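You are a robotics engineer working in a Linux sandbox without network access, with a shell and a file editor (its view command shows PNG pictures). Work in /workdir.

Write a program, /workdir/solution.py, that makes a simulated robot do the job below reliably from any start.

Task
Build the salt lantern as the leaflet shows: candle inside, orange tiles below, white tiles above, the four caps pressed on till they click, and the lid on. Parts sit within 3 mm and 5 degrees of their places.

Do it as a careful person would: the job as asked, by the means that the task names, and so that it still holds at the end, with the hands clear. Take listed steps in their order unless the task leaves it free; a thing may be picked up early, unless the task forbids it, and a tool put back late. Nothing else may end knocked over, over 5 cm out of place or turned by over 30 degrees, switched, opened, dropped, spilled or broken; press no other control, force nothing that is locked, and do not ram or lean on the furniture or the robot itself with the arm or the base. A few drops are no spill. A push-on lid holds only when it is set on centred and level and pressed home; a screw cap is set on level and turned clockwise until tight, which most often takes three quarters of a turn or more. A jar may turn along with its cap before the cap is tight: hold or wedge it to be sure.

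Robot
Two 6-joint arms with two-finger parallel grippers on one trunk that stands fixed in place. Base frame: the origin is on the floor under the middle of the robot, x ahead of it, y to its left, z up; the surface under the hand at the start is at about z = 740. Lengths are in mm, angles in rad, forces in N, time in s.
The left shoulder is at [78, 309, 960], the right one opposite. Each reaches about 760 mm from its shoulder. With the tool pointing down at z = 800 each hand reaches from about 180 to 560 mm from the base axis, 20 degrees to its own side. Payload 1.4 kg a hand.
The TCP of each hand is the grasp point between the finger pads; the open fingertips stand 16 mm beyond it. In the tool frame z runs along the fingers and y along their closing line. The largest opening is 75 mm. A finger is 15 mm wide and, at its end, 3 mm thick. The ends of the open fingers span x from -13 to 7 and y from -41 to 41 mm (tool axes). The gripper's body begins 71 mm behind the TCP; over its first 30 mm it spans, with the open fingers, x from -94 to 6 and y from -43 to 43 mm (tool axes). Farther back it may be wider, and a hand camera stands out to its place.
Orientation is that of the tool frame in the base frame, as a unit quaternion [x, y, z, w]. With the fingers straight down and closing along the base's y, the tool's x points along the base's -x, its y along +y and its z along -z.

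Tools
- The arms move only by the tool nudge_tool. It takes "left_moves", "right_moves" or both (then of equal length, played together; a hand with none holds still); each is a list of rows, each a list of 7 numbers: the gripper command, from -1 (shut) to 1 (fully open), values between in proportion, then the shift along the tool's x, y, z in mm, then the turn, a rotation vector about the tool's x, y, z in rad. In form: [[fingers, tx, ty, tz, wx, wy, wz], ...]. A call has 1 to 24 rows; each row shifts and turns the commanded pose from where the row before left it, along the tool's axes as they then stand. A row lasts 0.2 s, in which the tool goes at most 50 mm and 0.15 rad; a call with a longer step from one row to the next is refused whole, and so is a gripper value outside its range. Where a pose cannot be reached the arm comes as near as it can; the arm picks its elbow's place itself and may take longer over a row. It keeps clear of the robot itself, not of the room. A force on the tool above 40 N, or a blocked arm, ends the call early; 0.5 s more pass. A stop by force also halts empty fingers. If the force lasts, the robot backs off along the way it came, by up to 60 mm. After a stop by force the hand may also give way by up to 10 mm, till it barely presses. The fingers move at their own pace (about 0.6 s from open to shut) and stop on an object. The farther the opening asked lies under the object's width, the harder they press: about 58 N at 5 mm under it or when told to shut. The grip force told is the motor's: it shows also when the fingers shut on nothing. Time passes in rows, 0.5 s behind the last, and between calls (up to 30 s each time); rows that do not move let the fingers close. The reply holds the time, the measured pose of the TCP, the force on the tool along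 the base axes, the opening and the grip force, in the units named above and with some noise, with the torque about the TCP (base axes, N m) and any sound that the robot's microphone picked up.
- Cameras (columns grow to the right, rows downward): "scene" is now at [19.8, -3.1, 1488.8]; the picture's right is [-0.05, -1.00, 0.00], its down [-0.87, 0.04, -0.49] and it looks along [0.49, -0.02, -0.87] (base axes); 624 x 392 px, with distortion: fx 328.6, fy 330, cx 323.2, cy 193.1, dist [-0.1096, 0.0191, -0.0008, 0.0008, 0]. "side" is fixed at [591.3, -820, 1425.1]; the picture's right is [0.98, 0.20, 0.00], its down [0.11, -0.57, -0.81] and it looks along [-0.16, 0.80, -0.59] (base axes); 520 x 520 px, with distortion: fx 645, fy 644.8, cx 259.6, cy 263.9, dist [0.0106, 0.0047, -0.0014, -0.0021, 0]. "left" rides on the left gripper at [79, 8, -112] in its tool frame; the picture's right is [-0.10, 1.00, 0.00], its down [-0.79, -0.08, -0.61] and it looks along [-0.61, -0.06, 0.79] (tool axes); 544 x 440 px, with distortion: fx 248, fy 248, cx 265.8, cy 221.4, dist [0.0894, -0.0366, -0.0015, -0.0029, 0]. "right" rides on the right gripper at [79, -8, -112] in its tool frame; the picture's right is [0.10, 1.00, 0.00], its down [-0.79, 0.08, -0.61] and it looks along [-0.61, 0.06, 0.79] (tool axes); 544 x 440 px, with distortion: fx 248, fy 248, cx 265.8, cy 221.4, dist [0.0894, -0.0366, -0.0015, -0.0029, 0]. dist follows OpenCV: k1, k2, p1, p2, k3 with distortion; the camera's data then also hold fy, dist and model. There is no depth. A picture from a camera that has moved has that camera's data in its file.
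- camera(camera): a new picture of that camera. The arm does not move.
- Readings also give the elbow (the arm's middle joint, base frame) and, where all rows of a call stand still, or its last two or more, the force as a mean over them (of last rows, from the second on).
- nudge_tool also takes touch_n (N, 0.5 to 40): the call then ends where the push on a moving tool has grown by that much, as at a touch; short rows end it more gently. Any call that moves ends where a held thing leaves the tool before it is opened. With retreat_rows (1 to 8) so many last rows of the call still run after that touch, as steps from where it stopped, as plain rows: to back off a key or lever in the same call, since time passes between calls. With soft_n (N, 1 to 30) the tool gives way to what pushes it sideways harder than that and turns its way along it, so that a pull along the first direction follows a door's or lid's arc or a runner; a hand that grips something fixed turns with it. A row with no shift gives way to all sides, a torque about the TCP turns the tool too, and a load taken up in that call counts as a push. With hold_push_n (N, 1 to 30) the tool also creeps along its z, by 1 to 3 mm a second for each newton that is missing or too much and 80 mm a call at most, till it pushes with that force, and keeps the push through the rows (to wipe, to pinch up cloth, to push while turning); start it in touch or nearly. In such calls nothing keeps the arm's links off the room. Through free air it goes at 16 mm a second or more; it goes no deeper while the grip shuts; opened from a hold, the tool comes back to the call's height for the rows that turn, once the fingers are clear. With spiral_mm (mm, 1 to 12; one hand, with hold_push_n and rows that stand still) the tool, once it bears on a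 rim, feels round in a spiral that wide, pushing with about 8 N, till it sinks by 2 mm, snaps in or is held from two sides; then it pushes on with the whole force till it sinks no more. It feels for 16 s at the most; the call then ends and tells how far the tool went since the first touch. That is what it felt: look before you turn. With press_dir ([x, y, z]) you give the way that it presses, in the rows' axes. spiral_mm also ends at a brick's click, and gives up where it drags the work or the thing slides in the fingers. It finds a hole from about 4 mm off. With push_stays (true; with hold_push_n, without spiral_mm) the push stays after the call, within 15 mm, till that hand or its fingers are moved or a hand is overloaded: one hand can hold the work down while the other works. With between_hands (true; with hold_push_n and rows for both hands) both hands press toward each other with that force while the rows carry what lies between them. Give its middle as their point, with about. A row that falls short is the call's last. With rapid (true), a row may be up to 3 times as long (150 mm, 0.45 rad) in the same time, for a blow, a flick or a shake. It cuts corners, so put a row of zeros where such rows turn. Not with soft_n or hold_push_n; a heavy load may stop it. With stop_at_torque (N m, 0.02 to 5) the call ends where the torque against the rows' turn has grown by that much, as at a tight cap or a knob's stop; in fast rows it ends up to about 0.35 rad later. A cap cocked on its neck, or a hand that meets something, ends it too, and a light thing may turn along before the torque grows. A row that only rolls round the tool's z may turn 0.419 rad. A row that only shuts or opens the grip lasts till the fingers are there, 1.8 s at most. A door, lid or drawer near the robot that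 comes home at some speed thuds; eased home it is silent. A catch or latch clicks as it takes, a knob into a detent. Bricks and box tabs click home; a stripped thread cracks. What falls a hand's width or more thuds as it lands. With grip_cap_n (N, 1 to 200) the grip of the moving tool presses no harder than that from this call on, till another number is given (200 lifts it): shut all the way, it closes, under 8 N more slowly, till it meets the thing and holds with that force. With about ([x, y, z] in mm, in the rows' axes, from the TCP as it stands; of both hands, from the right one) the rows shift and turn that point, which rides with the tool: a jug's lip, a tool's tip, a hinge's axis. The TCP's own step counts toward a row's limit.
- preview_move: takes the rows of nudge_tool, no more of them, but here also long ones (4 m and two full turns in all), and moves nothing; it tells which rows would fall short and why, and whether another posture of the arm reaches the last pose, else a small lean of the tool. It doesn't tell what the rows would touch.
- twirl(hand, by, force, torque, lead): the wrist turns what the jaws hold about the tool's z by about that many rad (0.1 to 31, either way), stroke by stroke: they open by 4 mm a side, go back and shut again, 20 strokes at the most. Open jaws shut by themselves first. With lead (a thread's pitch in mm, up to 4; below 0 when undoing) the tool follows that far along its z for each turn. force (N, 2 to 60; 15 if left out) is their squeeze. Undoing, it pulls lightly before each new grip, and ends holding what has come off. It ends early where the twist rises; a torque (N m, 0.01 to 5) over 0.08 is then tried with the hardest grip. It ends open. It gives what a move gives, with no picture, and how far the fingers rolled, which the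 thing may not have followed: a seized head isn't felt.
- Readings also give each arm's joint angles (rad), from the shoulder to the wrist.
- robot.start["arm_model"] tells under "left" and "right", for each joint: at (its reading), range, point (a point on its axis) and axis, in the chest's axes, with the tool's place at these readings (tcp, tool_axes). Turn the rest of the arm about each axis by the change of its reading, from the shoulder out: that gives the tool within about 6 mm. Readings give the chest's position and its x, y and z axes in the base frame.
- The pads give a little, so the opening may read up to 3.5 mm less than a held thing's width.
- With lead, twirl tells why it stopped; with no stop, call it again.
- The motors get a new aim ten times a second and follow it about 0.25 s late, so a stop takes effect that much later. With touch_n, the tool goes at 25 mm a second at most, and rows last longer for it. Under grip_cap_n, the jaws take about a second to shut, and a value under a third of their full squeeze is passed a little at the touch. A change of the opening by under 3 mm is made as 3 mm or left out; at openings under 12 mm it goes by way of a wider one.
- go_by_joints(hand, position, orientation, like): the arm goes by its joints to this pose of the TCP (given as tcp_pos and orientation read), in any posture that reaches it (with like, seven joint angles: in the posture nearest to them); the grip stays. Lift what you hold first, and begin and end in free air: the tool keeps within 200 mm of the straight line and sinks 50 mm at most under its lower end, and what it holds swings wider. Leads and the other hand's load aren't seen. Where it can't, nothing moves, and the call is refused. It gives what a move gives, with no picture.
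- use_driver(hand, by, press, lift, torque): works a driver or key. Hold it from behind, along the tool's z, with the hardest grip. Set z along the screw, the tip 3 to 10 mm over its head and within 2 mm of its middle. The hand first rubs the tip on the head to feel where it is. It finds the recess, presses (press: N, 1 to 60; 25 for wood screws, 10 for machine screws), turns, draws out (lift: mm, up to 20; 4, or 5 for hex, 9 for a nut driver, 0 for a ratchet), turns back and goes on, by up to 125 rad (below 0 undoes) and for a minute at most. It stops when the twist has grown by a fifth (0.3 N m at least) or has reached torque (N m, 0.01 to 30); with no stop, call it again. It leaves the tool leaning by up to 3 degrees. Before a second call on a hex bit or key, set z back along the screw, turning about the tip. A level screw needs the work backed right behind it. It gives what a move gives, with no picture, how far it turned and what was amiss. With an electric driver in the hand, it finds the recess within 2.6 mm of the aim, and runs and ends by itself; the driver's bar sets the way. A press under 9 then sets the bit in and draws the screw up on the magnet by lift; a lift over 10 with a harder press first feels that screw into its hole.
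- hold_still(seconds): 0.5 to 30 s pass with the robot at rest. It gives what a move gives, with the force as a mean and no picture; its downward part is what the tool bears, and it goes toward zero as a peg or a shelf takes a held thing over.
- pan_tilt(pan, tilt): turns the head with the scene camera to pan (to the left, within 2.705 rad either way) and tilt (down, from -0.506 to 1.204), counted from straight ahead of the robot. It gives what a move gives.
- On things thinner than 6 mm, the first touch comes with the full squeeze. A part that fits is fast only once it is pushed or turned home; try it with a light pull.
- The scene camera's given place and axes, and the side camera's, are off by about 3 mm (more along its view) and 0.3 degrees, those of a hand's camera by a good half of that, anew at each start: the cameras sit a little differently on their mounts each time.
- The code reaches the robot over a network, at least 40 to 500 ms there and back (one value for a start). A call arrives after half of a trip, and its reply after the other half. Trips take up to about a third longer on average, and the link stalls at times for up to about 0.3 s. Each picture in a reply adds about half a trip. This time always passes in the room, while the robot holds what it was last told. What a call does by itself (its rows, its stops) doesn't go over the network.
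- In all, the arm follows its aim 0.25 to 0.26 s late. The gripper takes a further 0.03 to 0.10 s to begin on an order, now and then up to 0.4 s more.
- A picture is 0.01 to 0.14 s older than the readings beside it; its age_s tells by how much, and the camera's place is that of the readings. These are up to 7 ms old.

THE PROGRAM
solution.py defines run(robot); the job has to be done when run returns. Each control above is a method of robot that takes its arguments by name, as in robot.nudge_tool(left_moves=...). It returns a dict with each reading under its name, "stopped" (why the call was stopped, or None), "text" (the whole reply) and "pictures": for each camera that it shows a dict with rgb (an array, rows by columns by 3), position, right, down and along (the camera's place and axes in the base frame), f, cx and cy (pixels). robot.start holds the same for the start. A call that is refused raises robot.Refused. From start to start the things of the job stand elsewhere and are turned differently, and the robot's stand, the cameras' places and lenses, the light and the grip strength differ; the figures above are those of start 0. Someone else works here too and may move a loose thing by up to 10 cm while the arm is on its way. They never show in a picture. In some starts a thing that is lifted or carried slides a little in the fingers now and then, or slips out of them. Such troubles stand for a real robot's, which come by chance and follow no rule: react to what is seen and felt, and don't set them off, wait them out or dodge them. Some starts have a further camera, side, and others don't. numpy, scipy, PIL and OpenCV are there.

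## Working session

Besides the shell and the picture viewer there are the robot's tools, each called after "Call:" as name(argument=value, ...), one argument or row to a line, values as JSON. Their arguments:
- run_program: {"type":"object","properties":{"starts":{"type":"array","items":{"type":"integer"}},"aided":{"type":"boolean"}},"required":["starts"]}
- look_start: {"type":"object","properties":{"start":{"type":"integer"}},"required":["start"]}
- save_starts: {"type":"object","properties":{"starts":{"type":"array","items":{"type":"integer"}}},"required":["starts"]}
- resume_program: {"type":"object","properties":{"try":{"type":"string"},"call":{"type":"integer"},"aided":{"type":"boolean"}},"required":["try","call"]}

Start 0 reads:
clock: 0.0
left_tcp_pos: [277.7, 437.0, 962.1]
left_orientation: [-0.001, 1.0, 0.008, -0.003]
left_ft_force: [-0.3, 0.7, 0.1]
left_ft_torque: [0.05, -0.01, 0.02]
left_gripper_width: 74.9
left_gripper_force: 0.0
left_joint angles: [-0.475, 0.089, 0.0, 1.805, 1.246, 1.587, -0.471]
left_elbow: [98.9, 320.2, 1223.1]
right_tcp_pos: [240.9, -486.9, 962.9]
right_orientation: [0.002, 1.0, -0.011, -0.001]
right_ft_force: [0.3, -0.3, 0.5]
right_ft_torque: [-0.01, 0.03, 0.0]
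right_gripper_width: 74.9
right_gripper_force: 0.0
right_joint angles: [-0.684, 0.07, 0.0, 1.822, 1.239, 1.588, -0.681]
right_elbow: [89.9, -324.0, 1223.2]
chest position: [0.1, 0.0, 960.0]
chest axes: [[1.0, -0.0004, 0.0], [0.0004, 1.0, 0.0], [0.0, 0.0, 1.0]]
head pan, tilt: [-0.047, 1.059]
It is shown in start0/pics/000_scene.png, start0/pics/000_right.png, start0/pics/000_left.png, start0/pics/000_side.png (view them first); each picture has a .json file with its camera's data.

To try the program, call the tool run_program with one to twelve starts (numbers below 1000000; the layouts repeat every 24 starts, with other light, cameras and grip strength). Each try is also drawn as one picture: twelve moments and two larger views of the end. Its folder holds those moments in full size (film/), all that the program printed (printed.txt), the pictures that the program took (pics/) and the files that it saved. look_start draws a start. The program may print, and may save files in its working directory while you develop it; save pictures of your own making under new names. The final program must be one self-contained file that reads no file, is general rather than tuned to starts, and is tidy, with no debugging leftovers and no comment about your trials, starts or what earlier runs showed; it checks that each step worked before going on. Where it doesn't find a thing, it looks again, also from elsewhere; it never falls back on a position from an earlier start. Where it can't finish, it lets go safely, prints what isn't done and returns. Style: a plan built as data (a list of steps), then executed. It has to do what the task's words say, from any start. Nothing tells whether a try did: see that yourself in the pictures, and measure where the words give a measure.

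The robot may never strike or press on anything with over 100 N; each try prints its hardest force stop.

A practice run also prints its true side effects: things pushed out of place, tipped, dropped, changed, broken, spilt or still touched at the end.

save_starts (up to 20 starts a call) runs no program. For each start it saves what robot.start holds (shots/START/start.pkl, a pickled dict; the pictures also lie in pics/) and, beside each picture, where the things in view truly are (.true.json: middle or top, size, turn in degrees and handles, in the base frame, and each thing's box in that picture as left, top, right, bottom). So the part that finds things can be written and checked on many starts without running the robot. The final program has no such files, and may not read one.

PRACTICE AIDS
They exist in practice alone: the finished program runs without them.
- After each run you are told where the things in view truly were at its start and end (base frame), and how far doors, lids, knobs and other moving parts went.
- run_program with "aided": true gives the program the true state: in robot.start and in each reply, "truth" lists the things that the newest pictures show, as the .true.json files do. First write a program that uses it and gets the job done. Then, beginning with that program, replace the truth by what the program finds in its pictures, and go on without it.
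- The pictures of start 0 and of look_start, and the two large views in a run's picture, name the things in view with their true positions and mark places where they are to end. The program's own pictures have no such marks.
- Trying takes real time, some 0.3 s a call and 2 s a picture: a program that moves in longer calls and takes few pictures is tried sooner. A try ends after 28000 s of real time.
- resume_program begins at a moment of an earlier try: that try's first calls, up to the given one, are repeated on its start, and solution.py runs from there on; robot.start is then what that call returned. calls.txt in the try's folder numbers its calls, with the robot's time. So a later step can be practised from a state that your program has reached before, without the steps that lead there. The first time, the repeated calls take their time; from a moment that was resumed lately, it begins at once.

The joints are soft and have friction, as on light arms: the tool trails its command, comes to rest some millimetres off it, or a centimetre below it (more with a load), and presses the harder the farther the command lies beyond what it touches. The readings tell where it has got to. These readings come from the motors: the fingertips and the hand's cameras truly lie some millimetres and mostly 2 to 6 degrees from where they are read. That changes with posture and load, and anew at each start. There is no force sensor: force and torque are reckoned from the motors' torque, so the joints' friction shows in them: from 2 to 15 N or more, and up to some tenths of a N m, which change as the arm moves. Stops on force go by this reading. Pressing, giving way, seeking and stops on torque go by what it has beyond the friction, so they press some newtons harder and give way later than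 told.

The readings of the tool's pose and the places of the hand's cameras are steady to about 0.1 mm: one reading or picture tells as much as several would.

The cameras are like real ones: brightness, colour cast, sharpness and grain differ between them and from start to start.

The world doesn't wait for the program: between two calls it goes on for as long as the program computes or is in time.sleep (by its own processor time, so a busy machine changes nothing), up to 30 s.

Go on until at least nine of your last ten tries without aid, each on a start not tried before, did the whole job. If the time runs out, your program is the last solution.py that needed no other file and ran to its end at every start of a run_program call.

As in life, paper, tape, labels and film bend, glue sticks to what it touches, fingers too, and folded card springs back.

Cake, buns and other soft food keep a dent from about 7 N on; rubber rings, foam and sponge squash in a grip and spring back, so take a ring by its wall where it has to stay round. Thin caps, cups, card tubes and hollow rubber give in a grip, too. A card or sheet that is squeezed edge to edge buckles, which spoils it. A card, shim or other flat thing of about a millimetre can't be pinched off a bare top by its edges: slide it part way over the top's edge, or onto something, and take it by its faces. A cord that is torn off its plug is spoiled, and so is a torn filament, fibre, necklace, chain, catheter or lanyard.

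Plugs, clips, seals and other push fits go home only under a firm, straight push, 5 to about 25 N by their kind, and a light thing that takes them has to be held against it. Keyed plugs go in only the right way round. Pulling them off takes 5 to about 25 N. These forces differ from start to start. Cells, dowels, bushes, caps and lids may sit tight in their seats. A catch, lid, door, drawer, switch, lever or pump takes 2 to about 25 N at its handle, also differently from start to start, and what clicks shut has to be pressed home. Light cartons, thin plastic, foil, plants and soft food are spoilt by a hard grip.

```bash
cd /workdir; ls -laR . | head -60; for f in start0/pics/*.json; do echo $f; cat $f; echo; done; nproc; python3 -V
```

```text
.:
total 16
drwxr-xr-x  4 agent agent 4096 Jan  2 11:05 .
drwxr-xr-x 22 root  root  4096 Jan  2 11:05 ..
drwxr-xr-x  2 agent agent 4096 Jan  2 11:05 pics
drwxr-xr-x  3 agent agent 4096 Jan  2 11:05 start0

./pics:
total 8
drwxr-xr-x 2 agent agent 4096 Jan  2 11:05 .
drwxr-xr-x 4 agent agent 4096 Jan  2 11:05 ..

./start0:
total 12
drwxr-xr-x 3 agent agent 4096 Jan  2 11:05 .
drwxr-xr-x 4 agent agent 4096 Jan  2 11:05 ..
drwxr-xr-x 2 agent agent 4096 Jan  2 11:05 pics

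./start0/pics:
total 1348
drwxr-xr-x 2 agent agent   4096 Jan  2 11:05 .
drwxr-xr-x 3 agent agent   4096 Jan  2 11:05 ..
-rw-r--r-- 1 agent agent    272 Jan  1  1970 000_left.json
-rw-r--r-- 1 agent agent 298136 Jan  1  1970 000_left.png
-rw-r--r-- 1 agent agent    277 Jan  1  1970 000_right.json
-rw-r--r-- 1 agent agent 364095 Jan  1  1970 000_right.png
-rw-r--r-- 1 agent agent    274 Jan  1  1970 000_scene.json
-rw-r--r-- 1 agent agent 340944 Jan  1  1970 000_scene.png
-rw-r--r-- 1 agent agent    274 Jan  1  1970 000_side.json
-rw-r--r-- 1 agent agent 346172 Jan  1  1970 000_side.png
start0/pics/000_left.json
{"position": [198.5, 444.2, 1074.1], "right": [0.0956, 0.9953, 0.015], "down": [0.79, -0.085, 0.6072], "along": [0.6056, -0.0462, -0.7945], "f": 248.0, "cx": 265.8, "cy": 221.4, "fy": 248.0, "dist": [0.0894, -0.0366, -0.0015, -0.0029, 0], "model": "radial", "age_s": 0.02}
start0/pics/000_right.json
{"position": [161.6, -491.2, 1075.6], "right": [-0.0943, 0.9953, -0.0199], "down": [0.788, 0.0868, 0.6096], "along": [0.6084, 0.0418, -0.7925], "f": 248.0, "cx": 265.8, "cy": 221.4, "fy": 248.0, "dist": [0.0894, -0.0366, -0.0015, -0.0029, 0], "model": "radial", "age_s": 0.025}
start0/pics/000_scene.json
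{"position": [19.8, -3.1, 1488.8], "right": [-0.0471, -0.9989, 0.0], "down": [-0.8707, 0.0411, -0.4901], "along": [0.4895, -0.0231, -0.8717], "f": 328.6, "cx": 323.2, "cy": 193.1, "fy": 330.0, "dist": [-0.1096, 0.0191, -0.0008, 0.0008, 0], "model": "radial", "age_s": 0.049}
start0/pics/000_side.json
{"position": [591.3, -820.0, 1425.1], "right": [0.9806, 0.196, 0.0], "down": [0.1147, -0.5739, -0.8108], "along": [-0.1589, 0.7951, -0.5853], "f": 645.0, "cx": 259.6, "cy": 263.9, "fy": 644.8, "dist": [0.0106, 0.0047, -0.0014, -0.0021, 0], "model": "radial", "age_s": 0.047}
2
Python 3.13.15
```

View /workdir/start0/pics/000_scene.png

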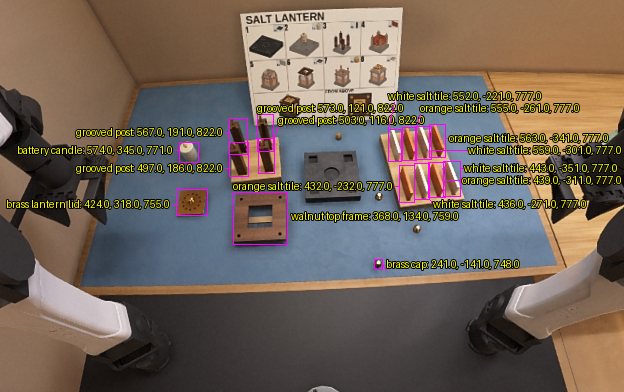

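View /workdir/start0/pics/000_right.png

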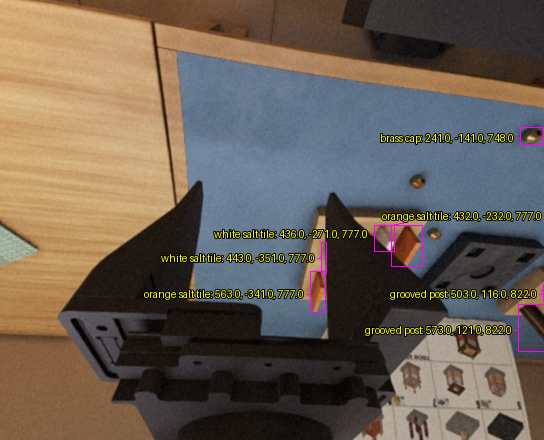

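View /workdir/start0/pics/000_left.png

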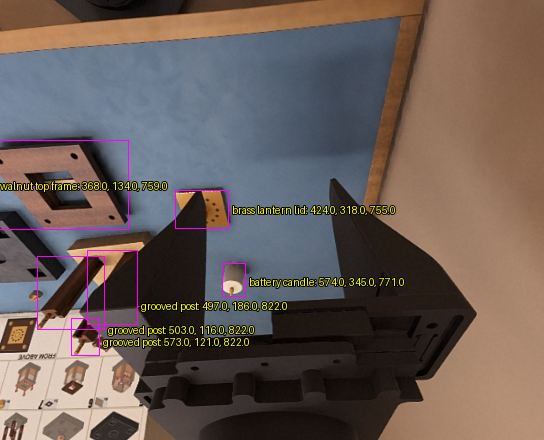

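View /workdir/start0/pics/000_side.png

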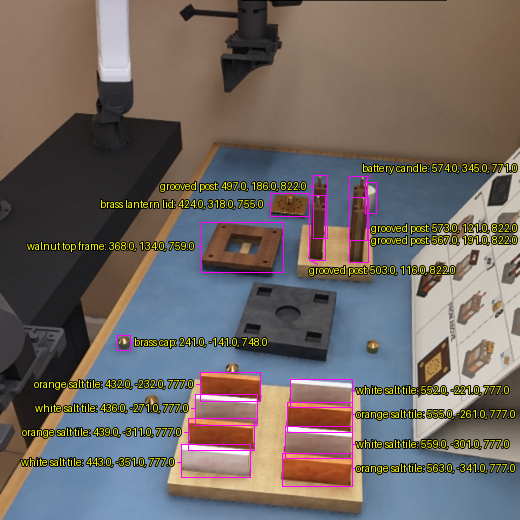

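Call:
save_starts(
  starts=[0,1,2,3,4,5,6,7,8,9,10,11],
)

```text
shots/0: start.pkl, pics/000_scene.true.json, pics/000_right.true.json, pics/000_left.true.json, pics/000_side.true.json
shots/1: start.pkl, pics/000_scene.true.json, pics/000_right.true.json, pics/000_left.true.json, pics/000_side.true.json
shots/2: start.pkl, pics/000_scene.true.json, pics/000_right.true.json, pics/000_left.true.json, pics/000_side.true.json
shots/3: start.pkl, pics/000_scene.true.json, pics/000_right.true.json, pics/000_left.true.json, pics/000_side.true.json
shots/4: start.pkl, pics/000_scene.true.json, pics/000_right.true.json, pics/000_left.true.json, pics/000_side.true.json
shots/5: start.pkl, pics/000_scene.true.json, pics/000_right.true.json, pics/000_left.true.json, pics/000_side.true.json
shots/6: start.pkl, pics/000_scene.true.json, pics/000_right.true.json, pics/000_left.true.json, pics/000_side.true.json
shots/7: start.pkl, pics/000_scene.true.json, pics/000_right.true.json, pics/000_left.true.json, pics/000_side.true.json
shots/8: start.pkl, pics/000_scene.true.json, pics/000_right.true.json, pics/000_left.true.json, pics/000_side.true.json
shots/9: start.pkl, pics/000_scene.true.json, pics/000_right.true.json, pics/000_left.true.json, pics/000_side.true.json
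shots/10: start.pkl, pics/000_scene.true.json, pics/000_right.true.json, pics/000_left.true.json, pics/000_side.true.json
shots/11: start.pkl, pics/000_scene.true.json, pics/000_right.true.json, pics/000_left.true.json, pics/000_side.true.json
```

```bash
cd /workdir; ls -R shots | head -40; python3 -c "import cv2, scipy, numpy; print(cv2.__version__, scipy.__version__, numpy.__version__)"; pip list 2>/dev/null; free -g; which gcc g++
```

```text
shots:
0
1
10
11
2
3
4
5
6
7
8
9

shots/0:
pics
start.pkl

shots/0/pics:
000_left.json
000_left.png
000_left.true.json
000_right.json
000_right.png
000_right.true.json
000_scene.json
000_scene.png
000_scene.true.json
000_side.json
000_side.png
000_side.true.json

shots/1:
pics
start.pkl

shots/1/pics:
000_left.json
000_left.png
000_left.true.json
4.12.0 1.16.1 2.3.5
               total        used        free      shared  buff/cache   available
Mem:               3           0           3           0           0           3
Swap:              0           0           0which: no gcc in (/usr/local/sbin:/usr/local/bin:/usr/sbin:/usr/bin:/sbin:/bin)
which: no g++ in (/usr/local/sbin:/usr/local/bin:/usr/sbin:/usr/bin:/sbin:/bin)
```

```bash
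cd /workdir; python3 -c "
import json,pickle
for c in ['scene','side','left','right']:
    print(c); d=json.load(open(f'shots/0/pics/000_{c}.true.json'))
    if c=='scene':
        print(json.dumps(d)[:8000])
s=pickle.load(open('shots/0/start.pkl','rb'))
for k,v in s.items():
    if k=='pictures':
        for c,p in v.items(): print(c,{a:(b if a!='rgb' else b.shape) for a,b in p.items()})
    else: print(k,v)
"
```

```text
scene
{"time_s": 0.0, "things": [{"name": "battery candle", "centre": [574.0, 345.0, 771.0], "size": [38.0, 38.0, 62.0], "yaw": 95.0, "tilt": 0, "foot_top_z": [740.0, 802.0], "box": [179, 142, 198, 162]}, {"name": "grooved post", "centre": [497.0, 186.0, 822.0], "size": [22.0, 22.0, 138.0], "yaw": 5.0, "tilt": 0, "foot_top_z": [753.0, 891.0], "box": [229, 142, 248, 176]}, {"name": "grooved post", "centre": [503.0, 116.0, 822.0], "size": [22.0, 22.0, 138.0], "yaw": 5.0, "tilt": 0, "foot_top_z": [753.0, 891.0], "box": [258, 138, 274, 173]}, {"name": "grooved post", "centre": [573.0, 121.0, 822.0], "size": [22.0, 22.0, 138.0], "yaw": -175.0, "tilt": 0, "foot_top_z": [753.0, 891.0], "box": [257, 114, 273, 151]}, {"name": "grooved post", "centre": [567.0, 191.0, 822.0], "size": [22.0, 22.0, 138.0], "yaw": -175.0, "tilt": 0, "foot_top_z": [753.0, 891.0], "box": [229, 118, 247, 154]}, {"name": "orange salt tile", "centre": [432.0, -232.0, 777.0], "size": [80.0, 8.0, 52.0], "yaw": 5.0, "tilt": 0, "foot_top_z": [751.0, 803.0], "box": [399, 165, 414, 202]}, {"name": "orange salt tile", "centre": [555.0, -261.0, 777.0], "size": [80.0, 8.0, 52.0], "yaw": 5.0, "tilt": 0, "foot_top_z": [751.0, 803.0], "box": [402, 127, 416, 160]}, {"name": "orange salt tile", "centre": [439.0, -311.0, 777.0], "size": [80.0, 8.0, 52.0], "yaw": 5.0, "tilt": 0, "foot_top_z": [751.0, 803.0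], "box": [428, 162, 445, 197]}, {"name": "orange salt tile", "centre": [563.0, -341.0, 777.0], "size": [80.0, 8.0, 52.0], "yaw": 5.0, "tilt": 0, "foot_top_z": [751.0, 803.0], "box": [429, 124, 445, 157]}, {"name": "white salt tile", "centre": [552.0, -221.0, 777.0], "size": [80.0, 8.0, 52.0], "yaw": 5.0, "tilt": 0, "foot_top_z": [751.0, 803.0], "box": [388, 129, 401, 161]}, {"name": "white salt tile", "centre": [436.0, -271.0, 777.0], "size": [80.0, 8.0, 52.0], "yaw": 5.0, "tilt": 0, "foot_top_z": [751.0, 803.0], "box": [414, 163, 429, 199]}, {"name": "white salt tile", "centre": [559.0, -301.0, 777.0], "size": [80.0, 8.0, 52.0], "yaw": 5.0, "tilt": 0, "foot_top_z": [751.0, 803.0], "box": [415, 126, 431, 159]}, {"name": "white salt tile", "centre": [443.0, -351.0, 777.0], "size": [80.0, 8.0, 52.0], "yaw": 5.0, "tilt": 0, "foot_top_z": [751.0, 803.0], "box": [443, 161, 460, 196]}, {"name": "walnut top frame", "centre": [368.0, 134.0, 759.0], "size": [126.0, 126.0, 11.0], "yaw": -89.0, "tilt": 0, "foot_top_z": [754.0, 765.0], "box": [233, 192, 287, 244]}, {"name": "brass lantern lid", "centre": [424.0, 318.0, 755.0], "size": [70.0, 70.0, 30.0], "yaw": -180.0, "tilt": 0, "foot_top_z": [740.0, 770.0], "box": [176, 189, 207, 215]}, {"name": "brass cap", "centre": [241.0, -141.0, 748.0], "size": [18.0, 18.0, 17.0], "yaw": -149.0, "tilt": 0, "foot_top_z": [740.0, 757.0], "box": [374, 259, 382, 269]}]}
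side
left
right
stopped None
text clock: 0.0
left_tcp_pos: [277.7, 437.0, 962.1]
left_orientation: [-0.001, 1.0, 0.008, -0.003]
left_ft_force: [-0.3, 0.7, 0.1]
left_ft_torque: [0.05, -0.01, 0.02]
left_gripper_width: 74.9
left_gripper_force: 0.0
left_joint angles: [-0.475, 0.089, 0.0, 1.805, 1.246, 1.587, -0.471]
left_elbow: [98.9, 320.2, 1223.1]
right_tcp_pos: [240.9, -486.9, 962.9]
right_orientation: [0.002, 1.0, -0.011, -0.001]
right_ft_force: [0.3, -0.3, 0.5]
right_ft_torque: [-0.01, 0.03, 0.0]
right_gripper_width: 74.9
right_gripper_force: 0.0
right_joint angles: [-0.684, 0.07, 0.0, 1.822, 1.239, 1.588, -0.681]
right_elbow: [89.9, -324.0, 1223.2]
chest position: [0.1, 0.0, 960.0]
chest axes: [[1.0, -0.0004, 0.0], [0.0004, 1.0, 0.0], [0.0, 0.0, 1.0]]
head pan, tilt: [-0.047, 1.059]
clock 0.0
left_tcp_pos [277.7, 437.0, 962.1]
left_orientation [-0.001, 1.0, 0.008, -0.003]
left_ft_force [-0.3, 0.7, 0.1]
left_ft_torque [0.05, -0.01, 0.02]
left_gripper_width 74.9
left_gripper_force 0.0
left_joint angles [-0.475, 0.089, 0.0, 1.805, 1.246, 1.587, -0.471]
left_elbow [98.9, 320.2, 1223.1]
right_tcp_pos [240.9, -486.9, 962.9]
right_orientation [0.002, 1.0, -0.011, -0.001]
right_ft_force [0.3, -0.3, 0.5]
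right_ft_torque [-0.01, 0.03, 0.0]
right_gripper_width 74.9
right_gripper_force 0.0
right_joint angles [-0.684, 0.07, 0.0, 1.822, 1.239, 1.588, -0.681]
right_elbow [89.9, -324.0, 1223.2]
chest position [0.1, 0.0, 960.0]
chest axes [[1.0, -0.0004, 0.0], [0.0004, 1.0, 0.0], [0.0, 0.0, 1.0]]
head pan, tilt [-0.047, 1.059]
scene {'position': array([  19.8,   -3.1, 1488.8]), 'right': array([-0.0471, -0.9989,  0.    ]), 'down': array([-0.8707,  0.0411, -0.4901]), 'along': array([ 0.4895, -0.0231, -0.8717]), 'f': 328.6, 'cx': 323.2, 'cy': 193.1, 'fy': 330.0, 'dist': array([-0.1096,  0.0191, -0.0008,  0.0008,  0.    ]), 'model': 'radial', 'age_s': 0.049, 'rgb': (392, 624, 3)}
right {'position': array([ 161.6, -491.2, 1075.6]), 'right': array([-0.0943,  0.9953, -0.0199]), 'down': array([0.788 , 0.0868, 0.6096]), 'along': array([ 0.6084,  0.0418, -0.7925]), 'f': 248.0, 'cx': 265.8, 'cy': 221.4, 'fy': 248.0, 'dist': array([ 0.0894, -0.0366, -0.0015, -0.0029,  0.    ]), 'model': 'radial', 'age_s': 0.025, 'rgb': (440, 544, 3)}
left {'position': array([ 198.5,  444.2, 1074.1]), 'right': array([0.0956, 0.9953, 0.015 ]), 'down': array([ 0.79  , -0.085 ,  0.6072]), 'along': array([ 0.6056, -0.0462, -0.7945]), 'f': 248.0, 'cx': 265.8, 'cy': 221.4, 'fy': 248.0, 'dist': array([ 0.0894, -0.0366, -0.0015, -0.0029,  0.    ]), 'model': 'radial', 'age_s': 0.02, 'rgb': (440, 544, 3)}
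side {'position': array([ 591.3, -820. , 1425.1]), 'right': array([0.9806, 0.196 , 0.    ]), 'down': array([ 0.1147, -0.5739, -0.8108]), 'along': array([-0.1589,  0.7951, -0.5853]), 'f': 645.0, 'cx': 259.6, 'cy': 263.9, 'fy': 644.8, 'dist': array([ 0.0106,  0.0047, -0.0014, -0.0021,  0.    ]), 'model': 'radial', 'age_s': 0.047, 'rgb': (520, 520, 3)}
arm_model {'left': {'at': [-0.47403, 0.08954, 0.0, 1.8038, 1.24617, 1.58668, -0.47176], 'range': [[-2.58309, 3.01942], [-1.53589, 2.05949], [0.0, 0.0], [0.03491, 3.05433], [-1.53589, 1.53589], [0.03491, 3.10669], [-2.05949, 2.05949]], 'point': [[60.0, 300.0, -40.9], [77.8, 309.1, 0.0], [77.8, 309.1, 0.0], [98.8, 319.9, 262.9], [322.5, 434.6, 242.2], [357.8, 452.7, 168.3], [322.4, 435.2, 132.9]], 'axis': [[0.0, 0.0, -1.0], [-0.4564, 0.8898, 0.0], [0.0, 0.0, 0.0], [-0.4564, 0.8898, 0.0], [-0.4564, 0.8898, 0.0], [0.8898, 0.4564, 0.0021], [0.0054, -0.0151, 0.9999]], 'slides': [False, False, False, False, False, False, False], 'tcp': [277.7, 437.1, 2.1], 'tool_axes': [[-1.0, -0.0022, 0.0054], [-0.0021, 0.9999, 0.0152], [-0.0054, 0.0151, -0.9999]]}, 'right': {'at': [-0.68347, 0.06929, 0.0, 1.82177, 1.23918, 1.58773, -0.6812], 'range': [[-2.58309, 3.01942], [-1.53589, 2.05949], [0.0, 0.0], [0.03491, 3.05433], [-1.53589, 1.53589], [0.03491, 3.10669], [-2.05949, 2.05949]], 'point': [[60.0, -300.0, -40.9], [75.5, -312.6, 0.0], [75.5, -312.6, 0.0], [89.7, -324.1, 263.4], [284.6, -482.9, 243.2], [315.9, -508.4, 169.6], [285.2, -484.2, 133.9]], 'axis': [[0.0, 0.0, 1.0], [0.6315, 0.7754, 0.0], [0.0, 0.0, 0.0], [0.6315, 0.7754, 0.0], [0.6315, 0.7754, 0.0], [-0.7753, 0.6315, -0.0113], [-0.0019, -0.0203, -0.9998]], 'slides': [False, False, False, False, False, False, False], 'tcp': [241.0, -486.7, 3.0], 'tool_axes': [[-1.0, 0.0025, 0.0019], [0.0024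, 0.9998, -0.0203], [-0.0019, -0.0203, -0.9998]]}}
```

```bash
cd /workdir; mkdir -p tmp; python3 -c "
import cv2,numpy as np
im=cv2.imread('shots/0/pics/000_scene.png'); cv2.imwrite('tmp/a.png',cv2.resize(im[0:290,150:490],None,fx=4,fy=4,interpolation=cv2.INTER_CUBIC))
im=cv2.imread('shots/0/pics/000_side.png'); cv2.imwrite('tmp/b.png',cv2.resize(im[150:520,100:520],None,fx=3,fy=3,interpolation=cv2.INTER_CUBIC))
ims=[cv2.imread(f'shots/{i}/pics/000_scene.png') for i in range(12)]
print([i.shape for i in ims])
ims=[cv2.resize(i,(624,392)) for i in ims]
cv2.imwrite('tmp/c.png',np.vstack([np.hstack(ims[i*3:i*3+3]) for i in range(4)]))
"
```

```text
[(392, 624, 3), (392, 624, 3), (392, 624, 3), (392, 624, 3), (392, 624, 3), (392, 624, 3), (392, 624, 3), (392, 624, 3), (392, 624, 3), (392, 624, 3), (392, 624, 3), (392, 624, 3)]
```

View /workdir/tmp/a.png

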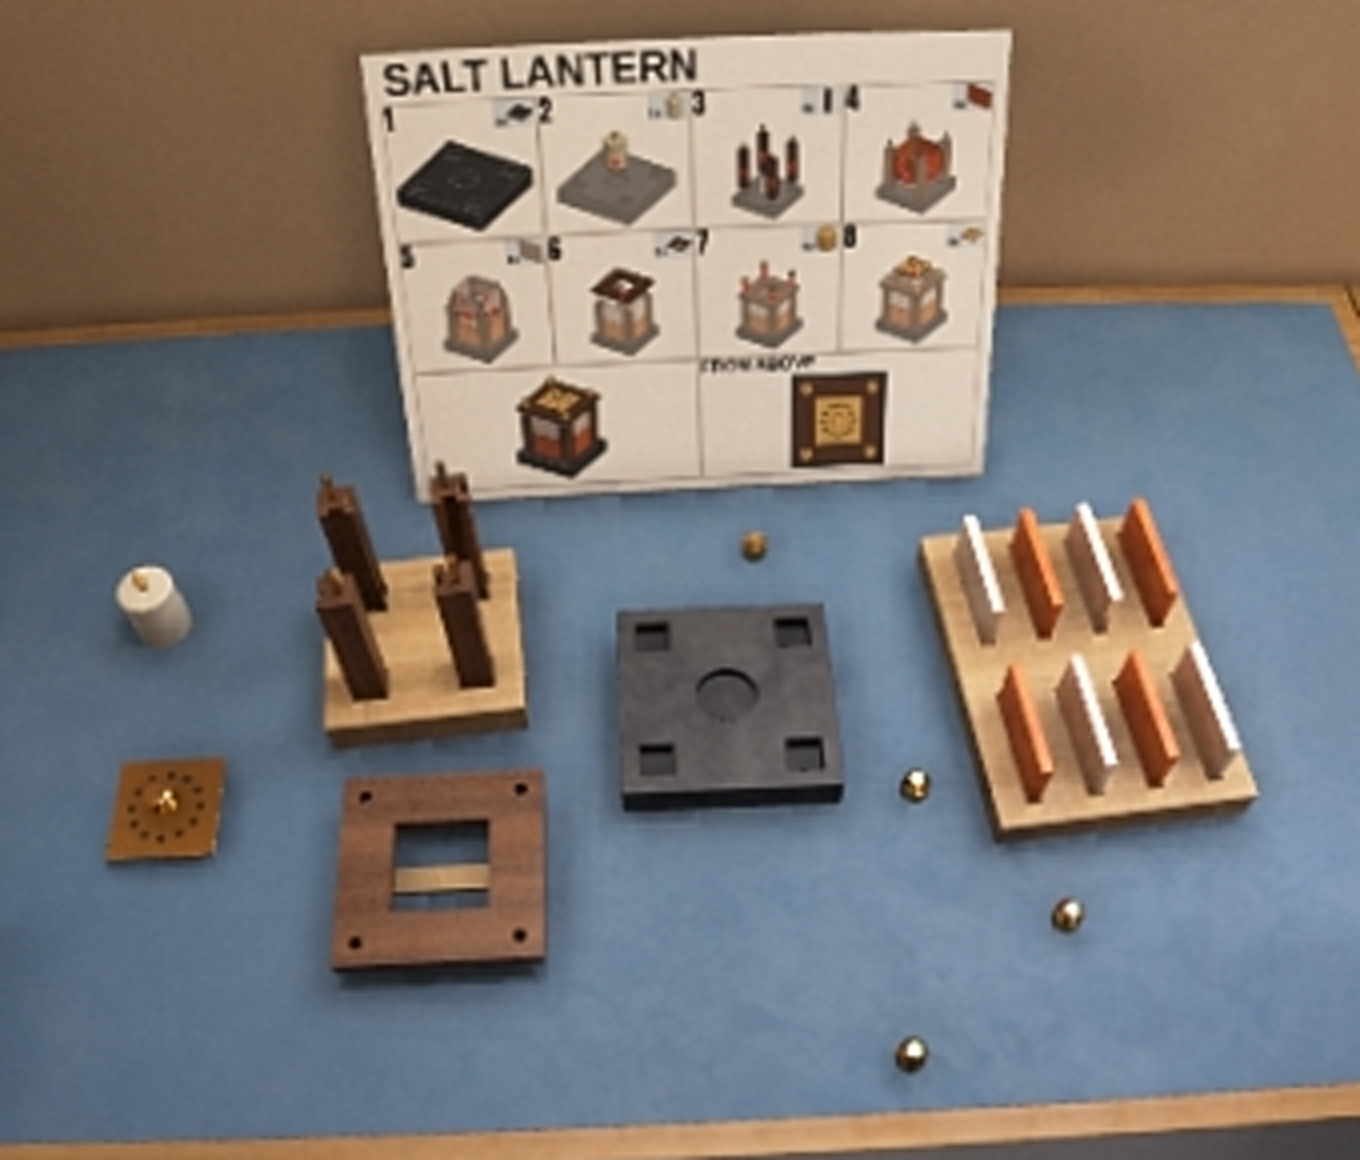

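View /workdir/tmp/b.png

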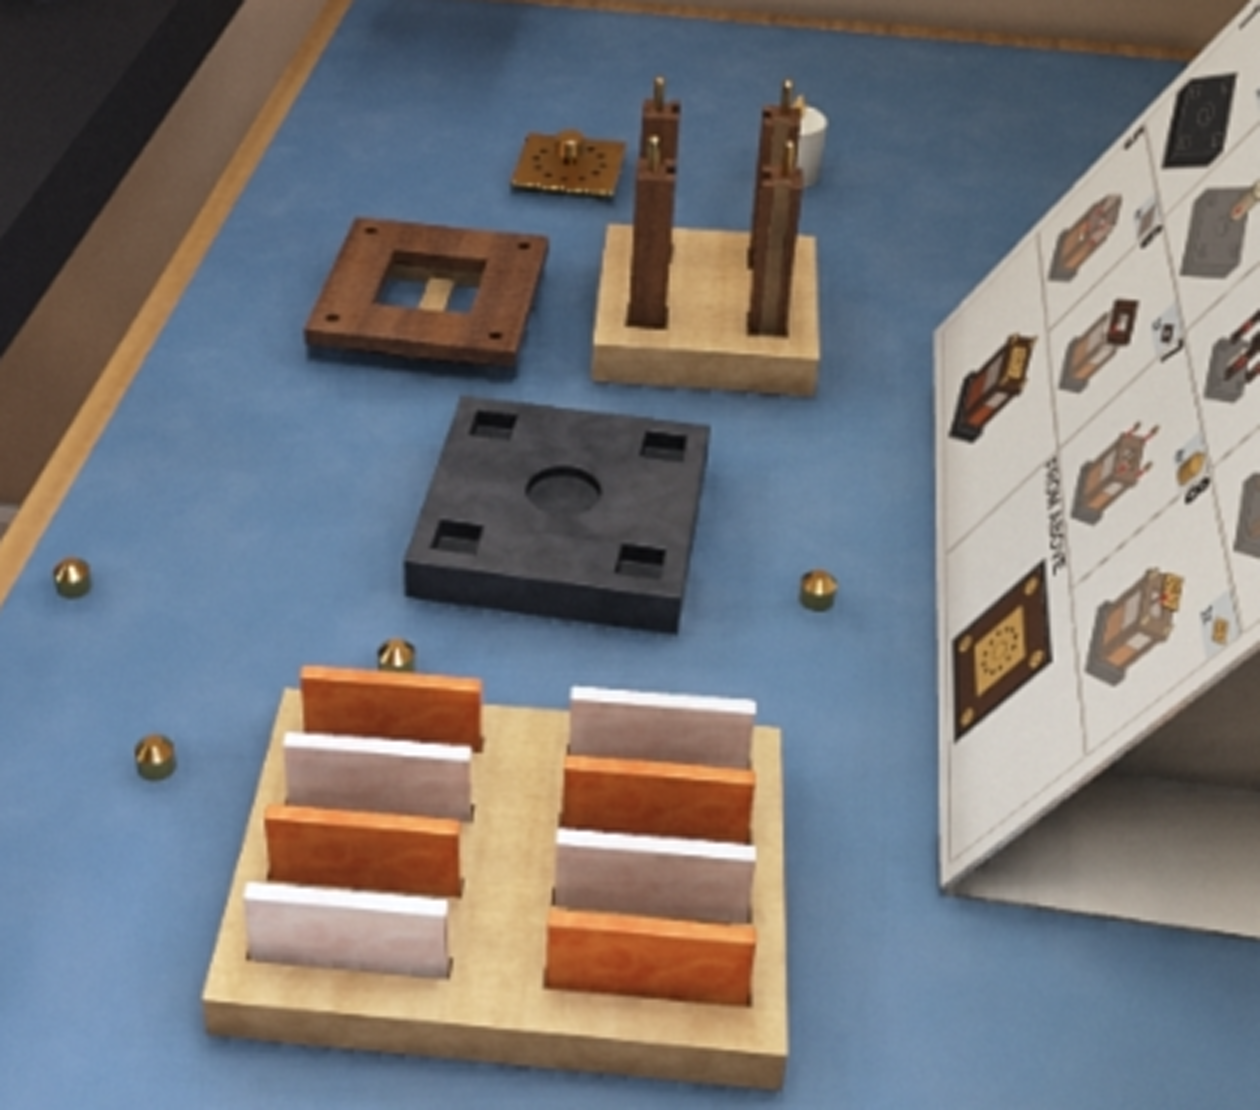

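View /workdir/tmp/c.png

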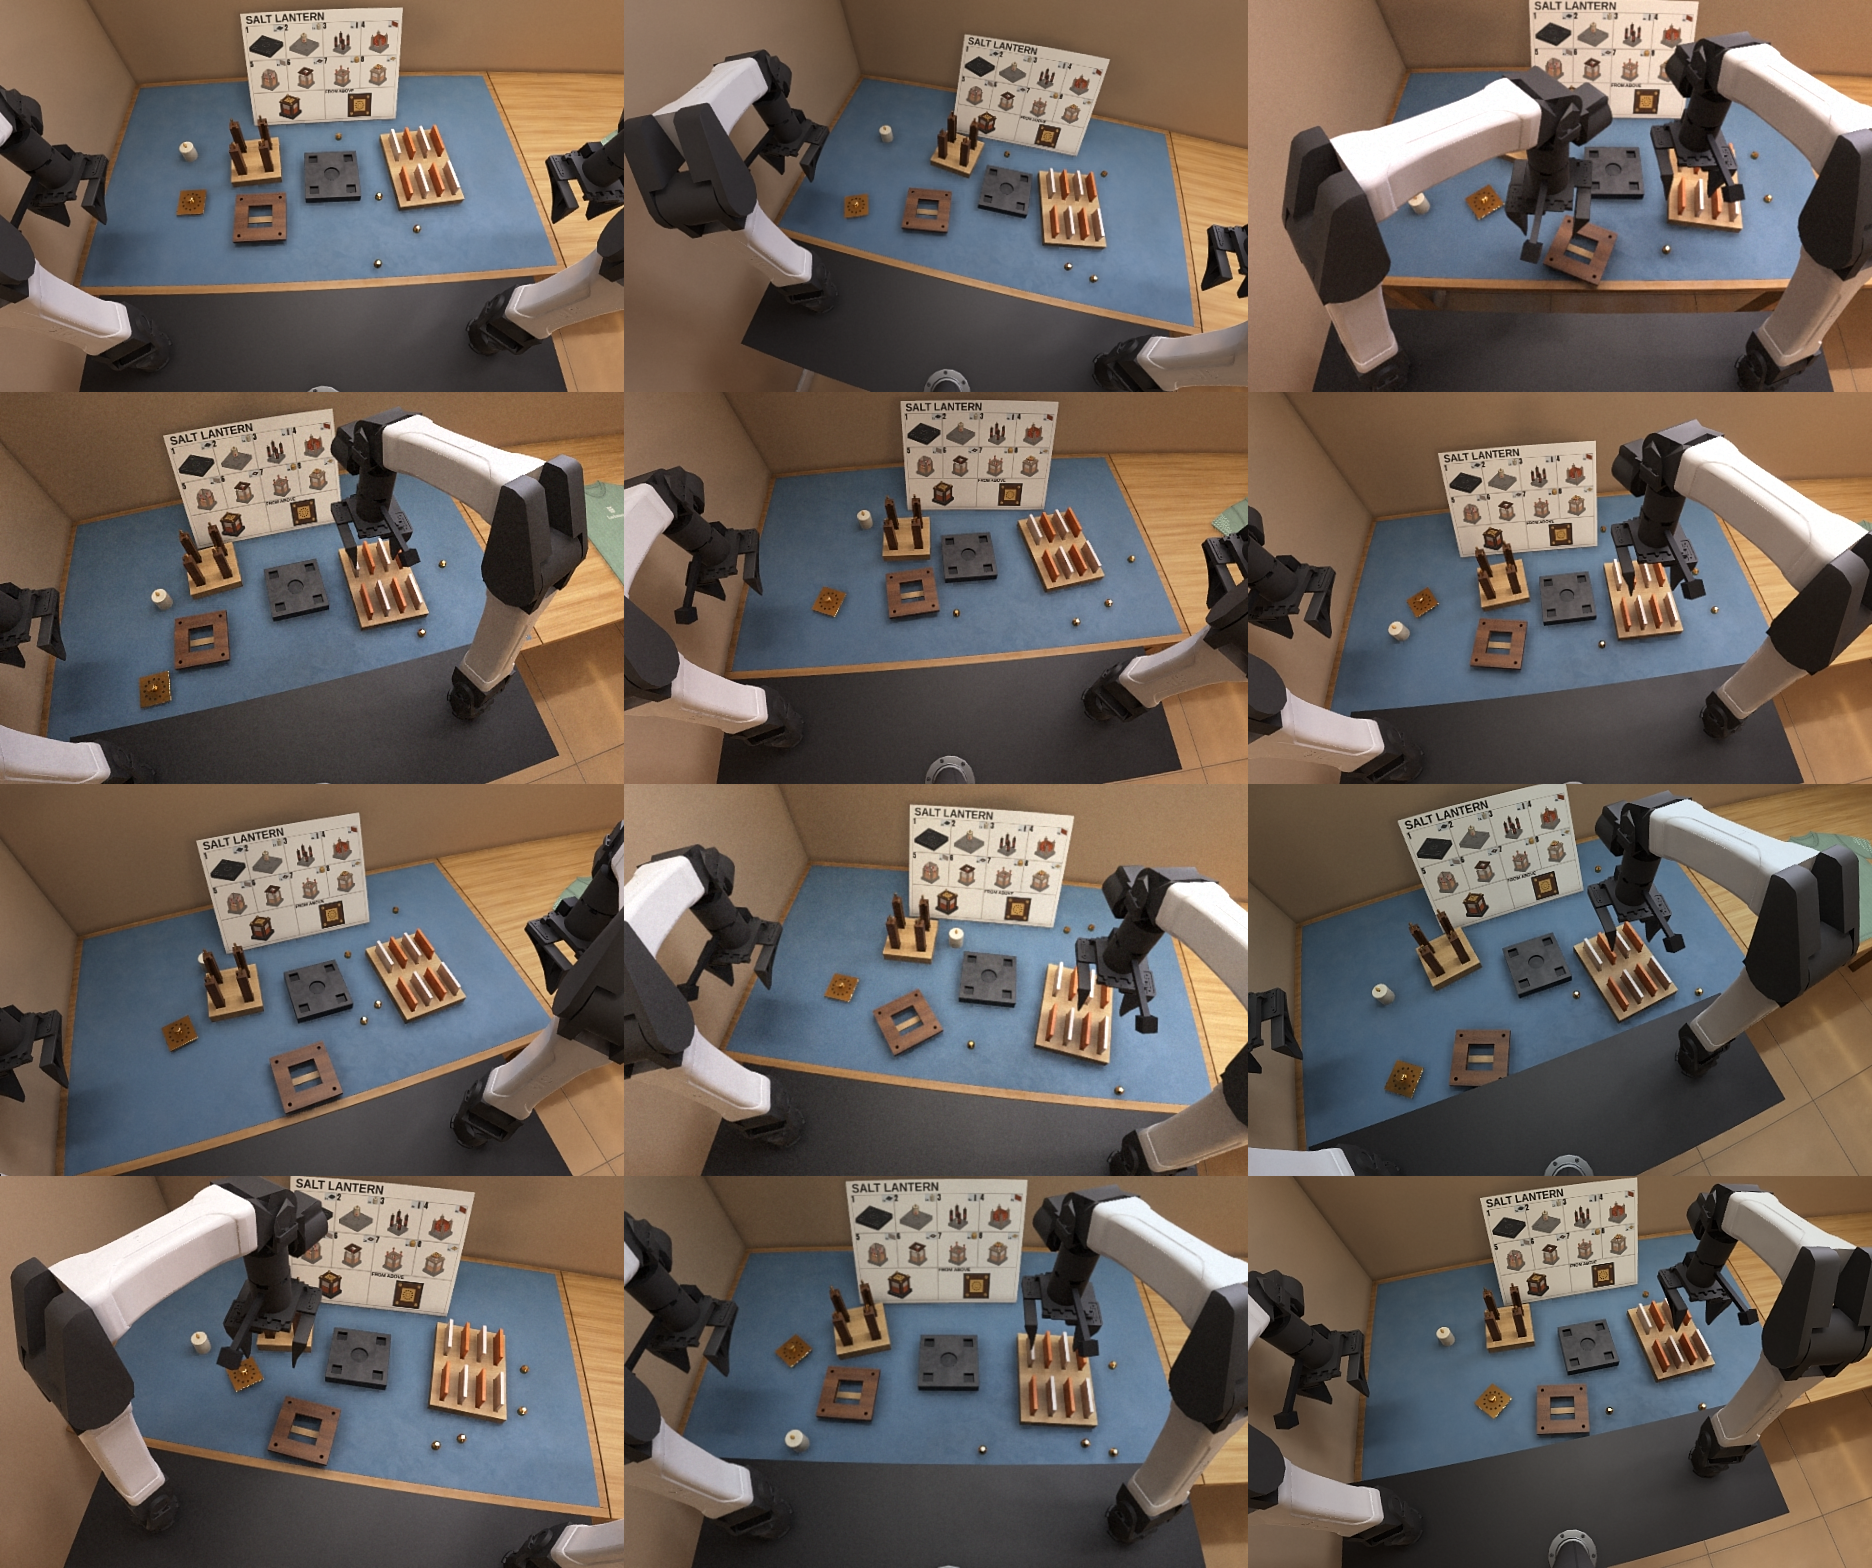

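Call:
save_starts(
  starts=[12,13,14,15,16,17,18,19,20,21,22,23],
)

```text
shots/12: start.pkl, pics/000_scene.true.json, pics/000_right.true.json, pics/000_left.true.json, pics/000_side.true.json
shots/13: start.pkl, pics/000_scene.true.json, pics/000_right.true.json, pics/000_left.true.json, pics/000_side.true.json
shots/14: start.pkl, pics/000_scene.true.json, pics/000_right.true.json, pics/000_left.true.json, pics/000_side.true.json
shots/15: start.pkl, pics/000_scene.true.json, pics/000_right.true.json, pics/000_left.true.json, pics/000_side.true.json
shots/16: start.pkl, pics/000_scene.true.json, pics/000_right.true.json, pics/000_left.true.json, pics/000_side.true.json
shots/17: start.pkl, pics/000_scene.true.json, pics/000_right.true.json, pics/000_left.true.json, pics/000_side.true.json
shots/18: start.pkl, pics/000_scene.true.json, pics/000_right.true.json, pics/000_left.true.json, pics/000_side.true.json
shots/19: start.pkl, pics/000_scene.true.json, pics/000_right.true.json, pics/000_left.true.json, pics/000_side.true.json
shots/20: start.pkl, pics/000_scene.true.json, pics/000_right.true.json, pics/000_left.true.json, pics/000_side.true.json
shots/21: start.pkl, pics/000_scene.true.json, pics/000_right.true.json, pics/000_left.true.json, pics/000_side.true.json
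shots/22: start.pkl, pics/000_scene.true.json, pics/000_right.true.json, pics/000_left.true.json, pics/000_side.true.json
shots/23: start.pkl, pics/000_scene.true.json, pics/000_right.true.json, pics/000_left.true.json, pics/000_side.true.json
```

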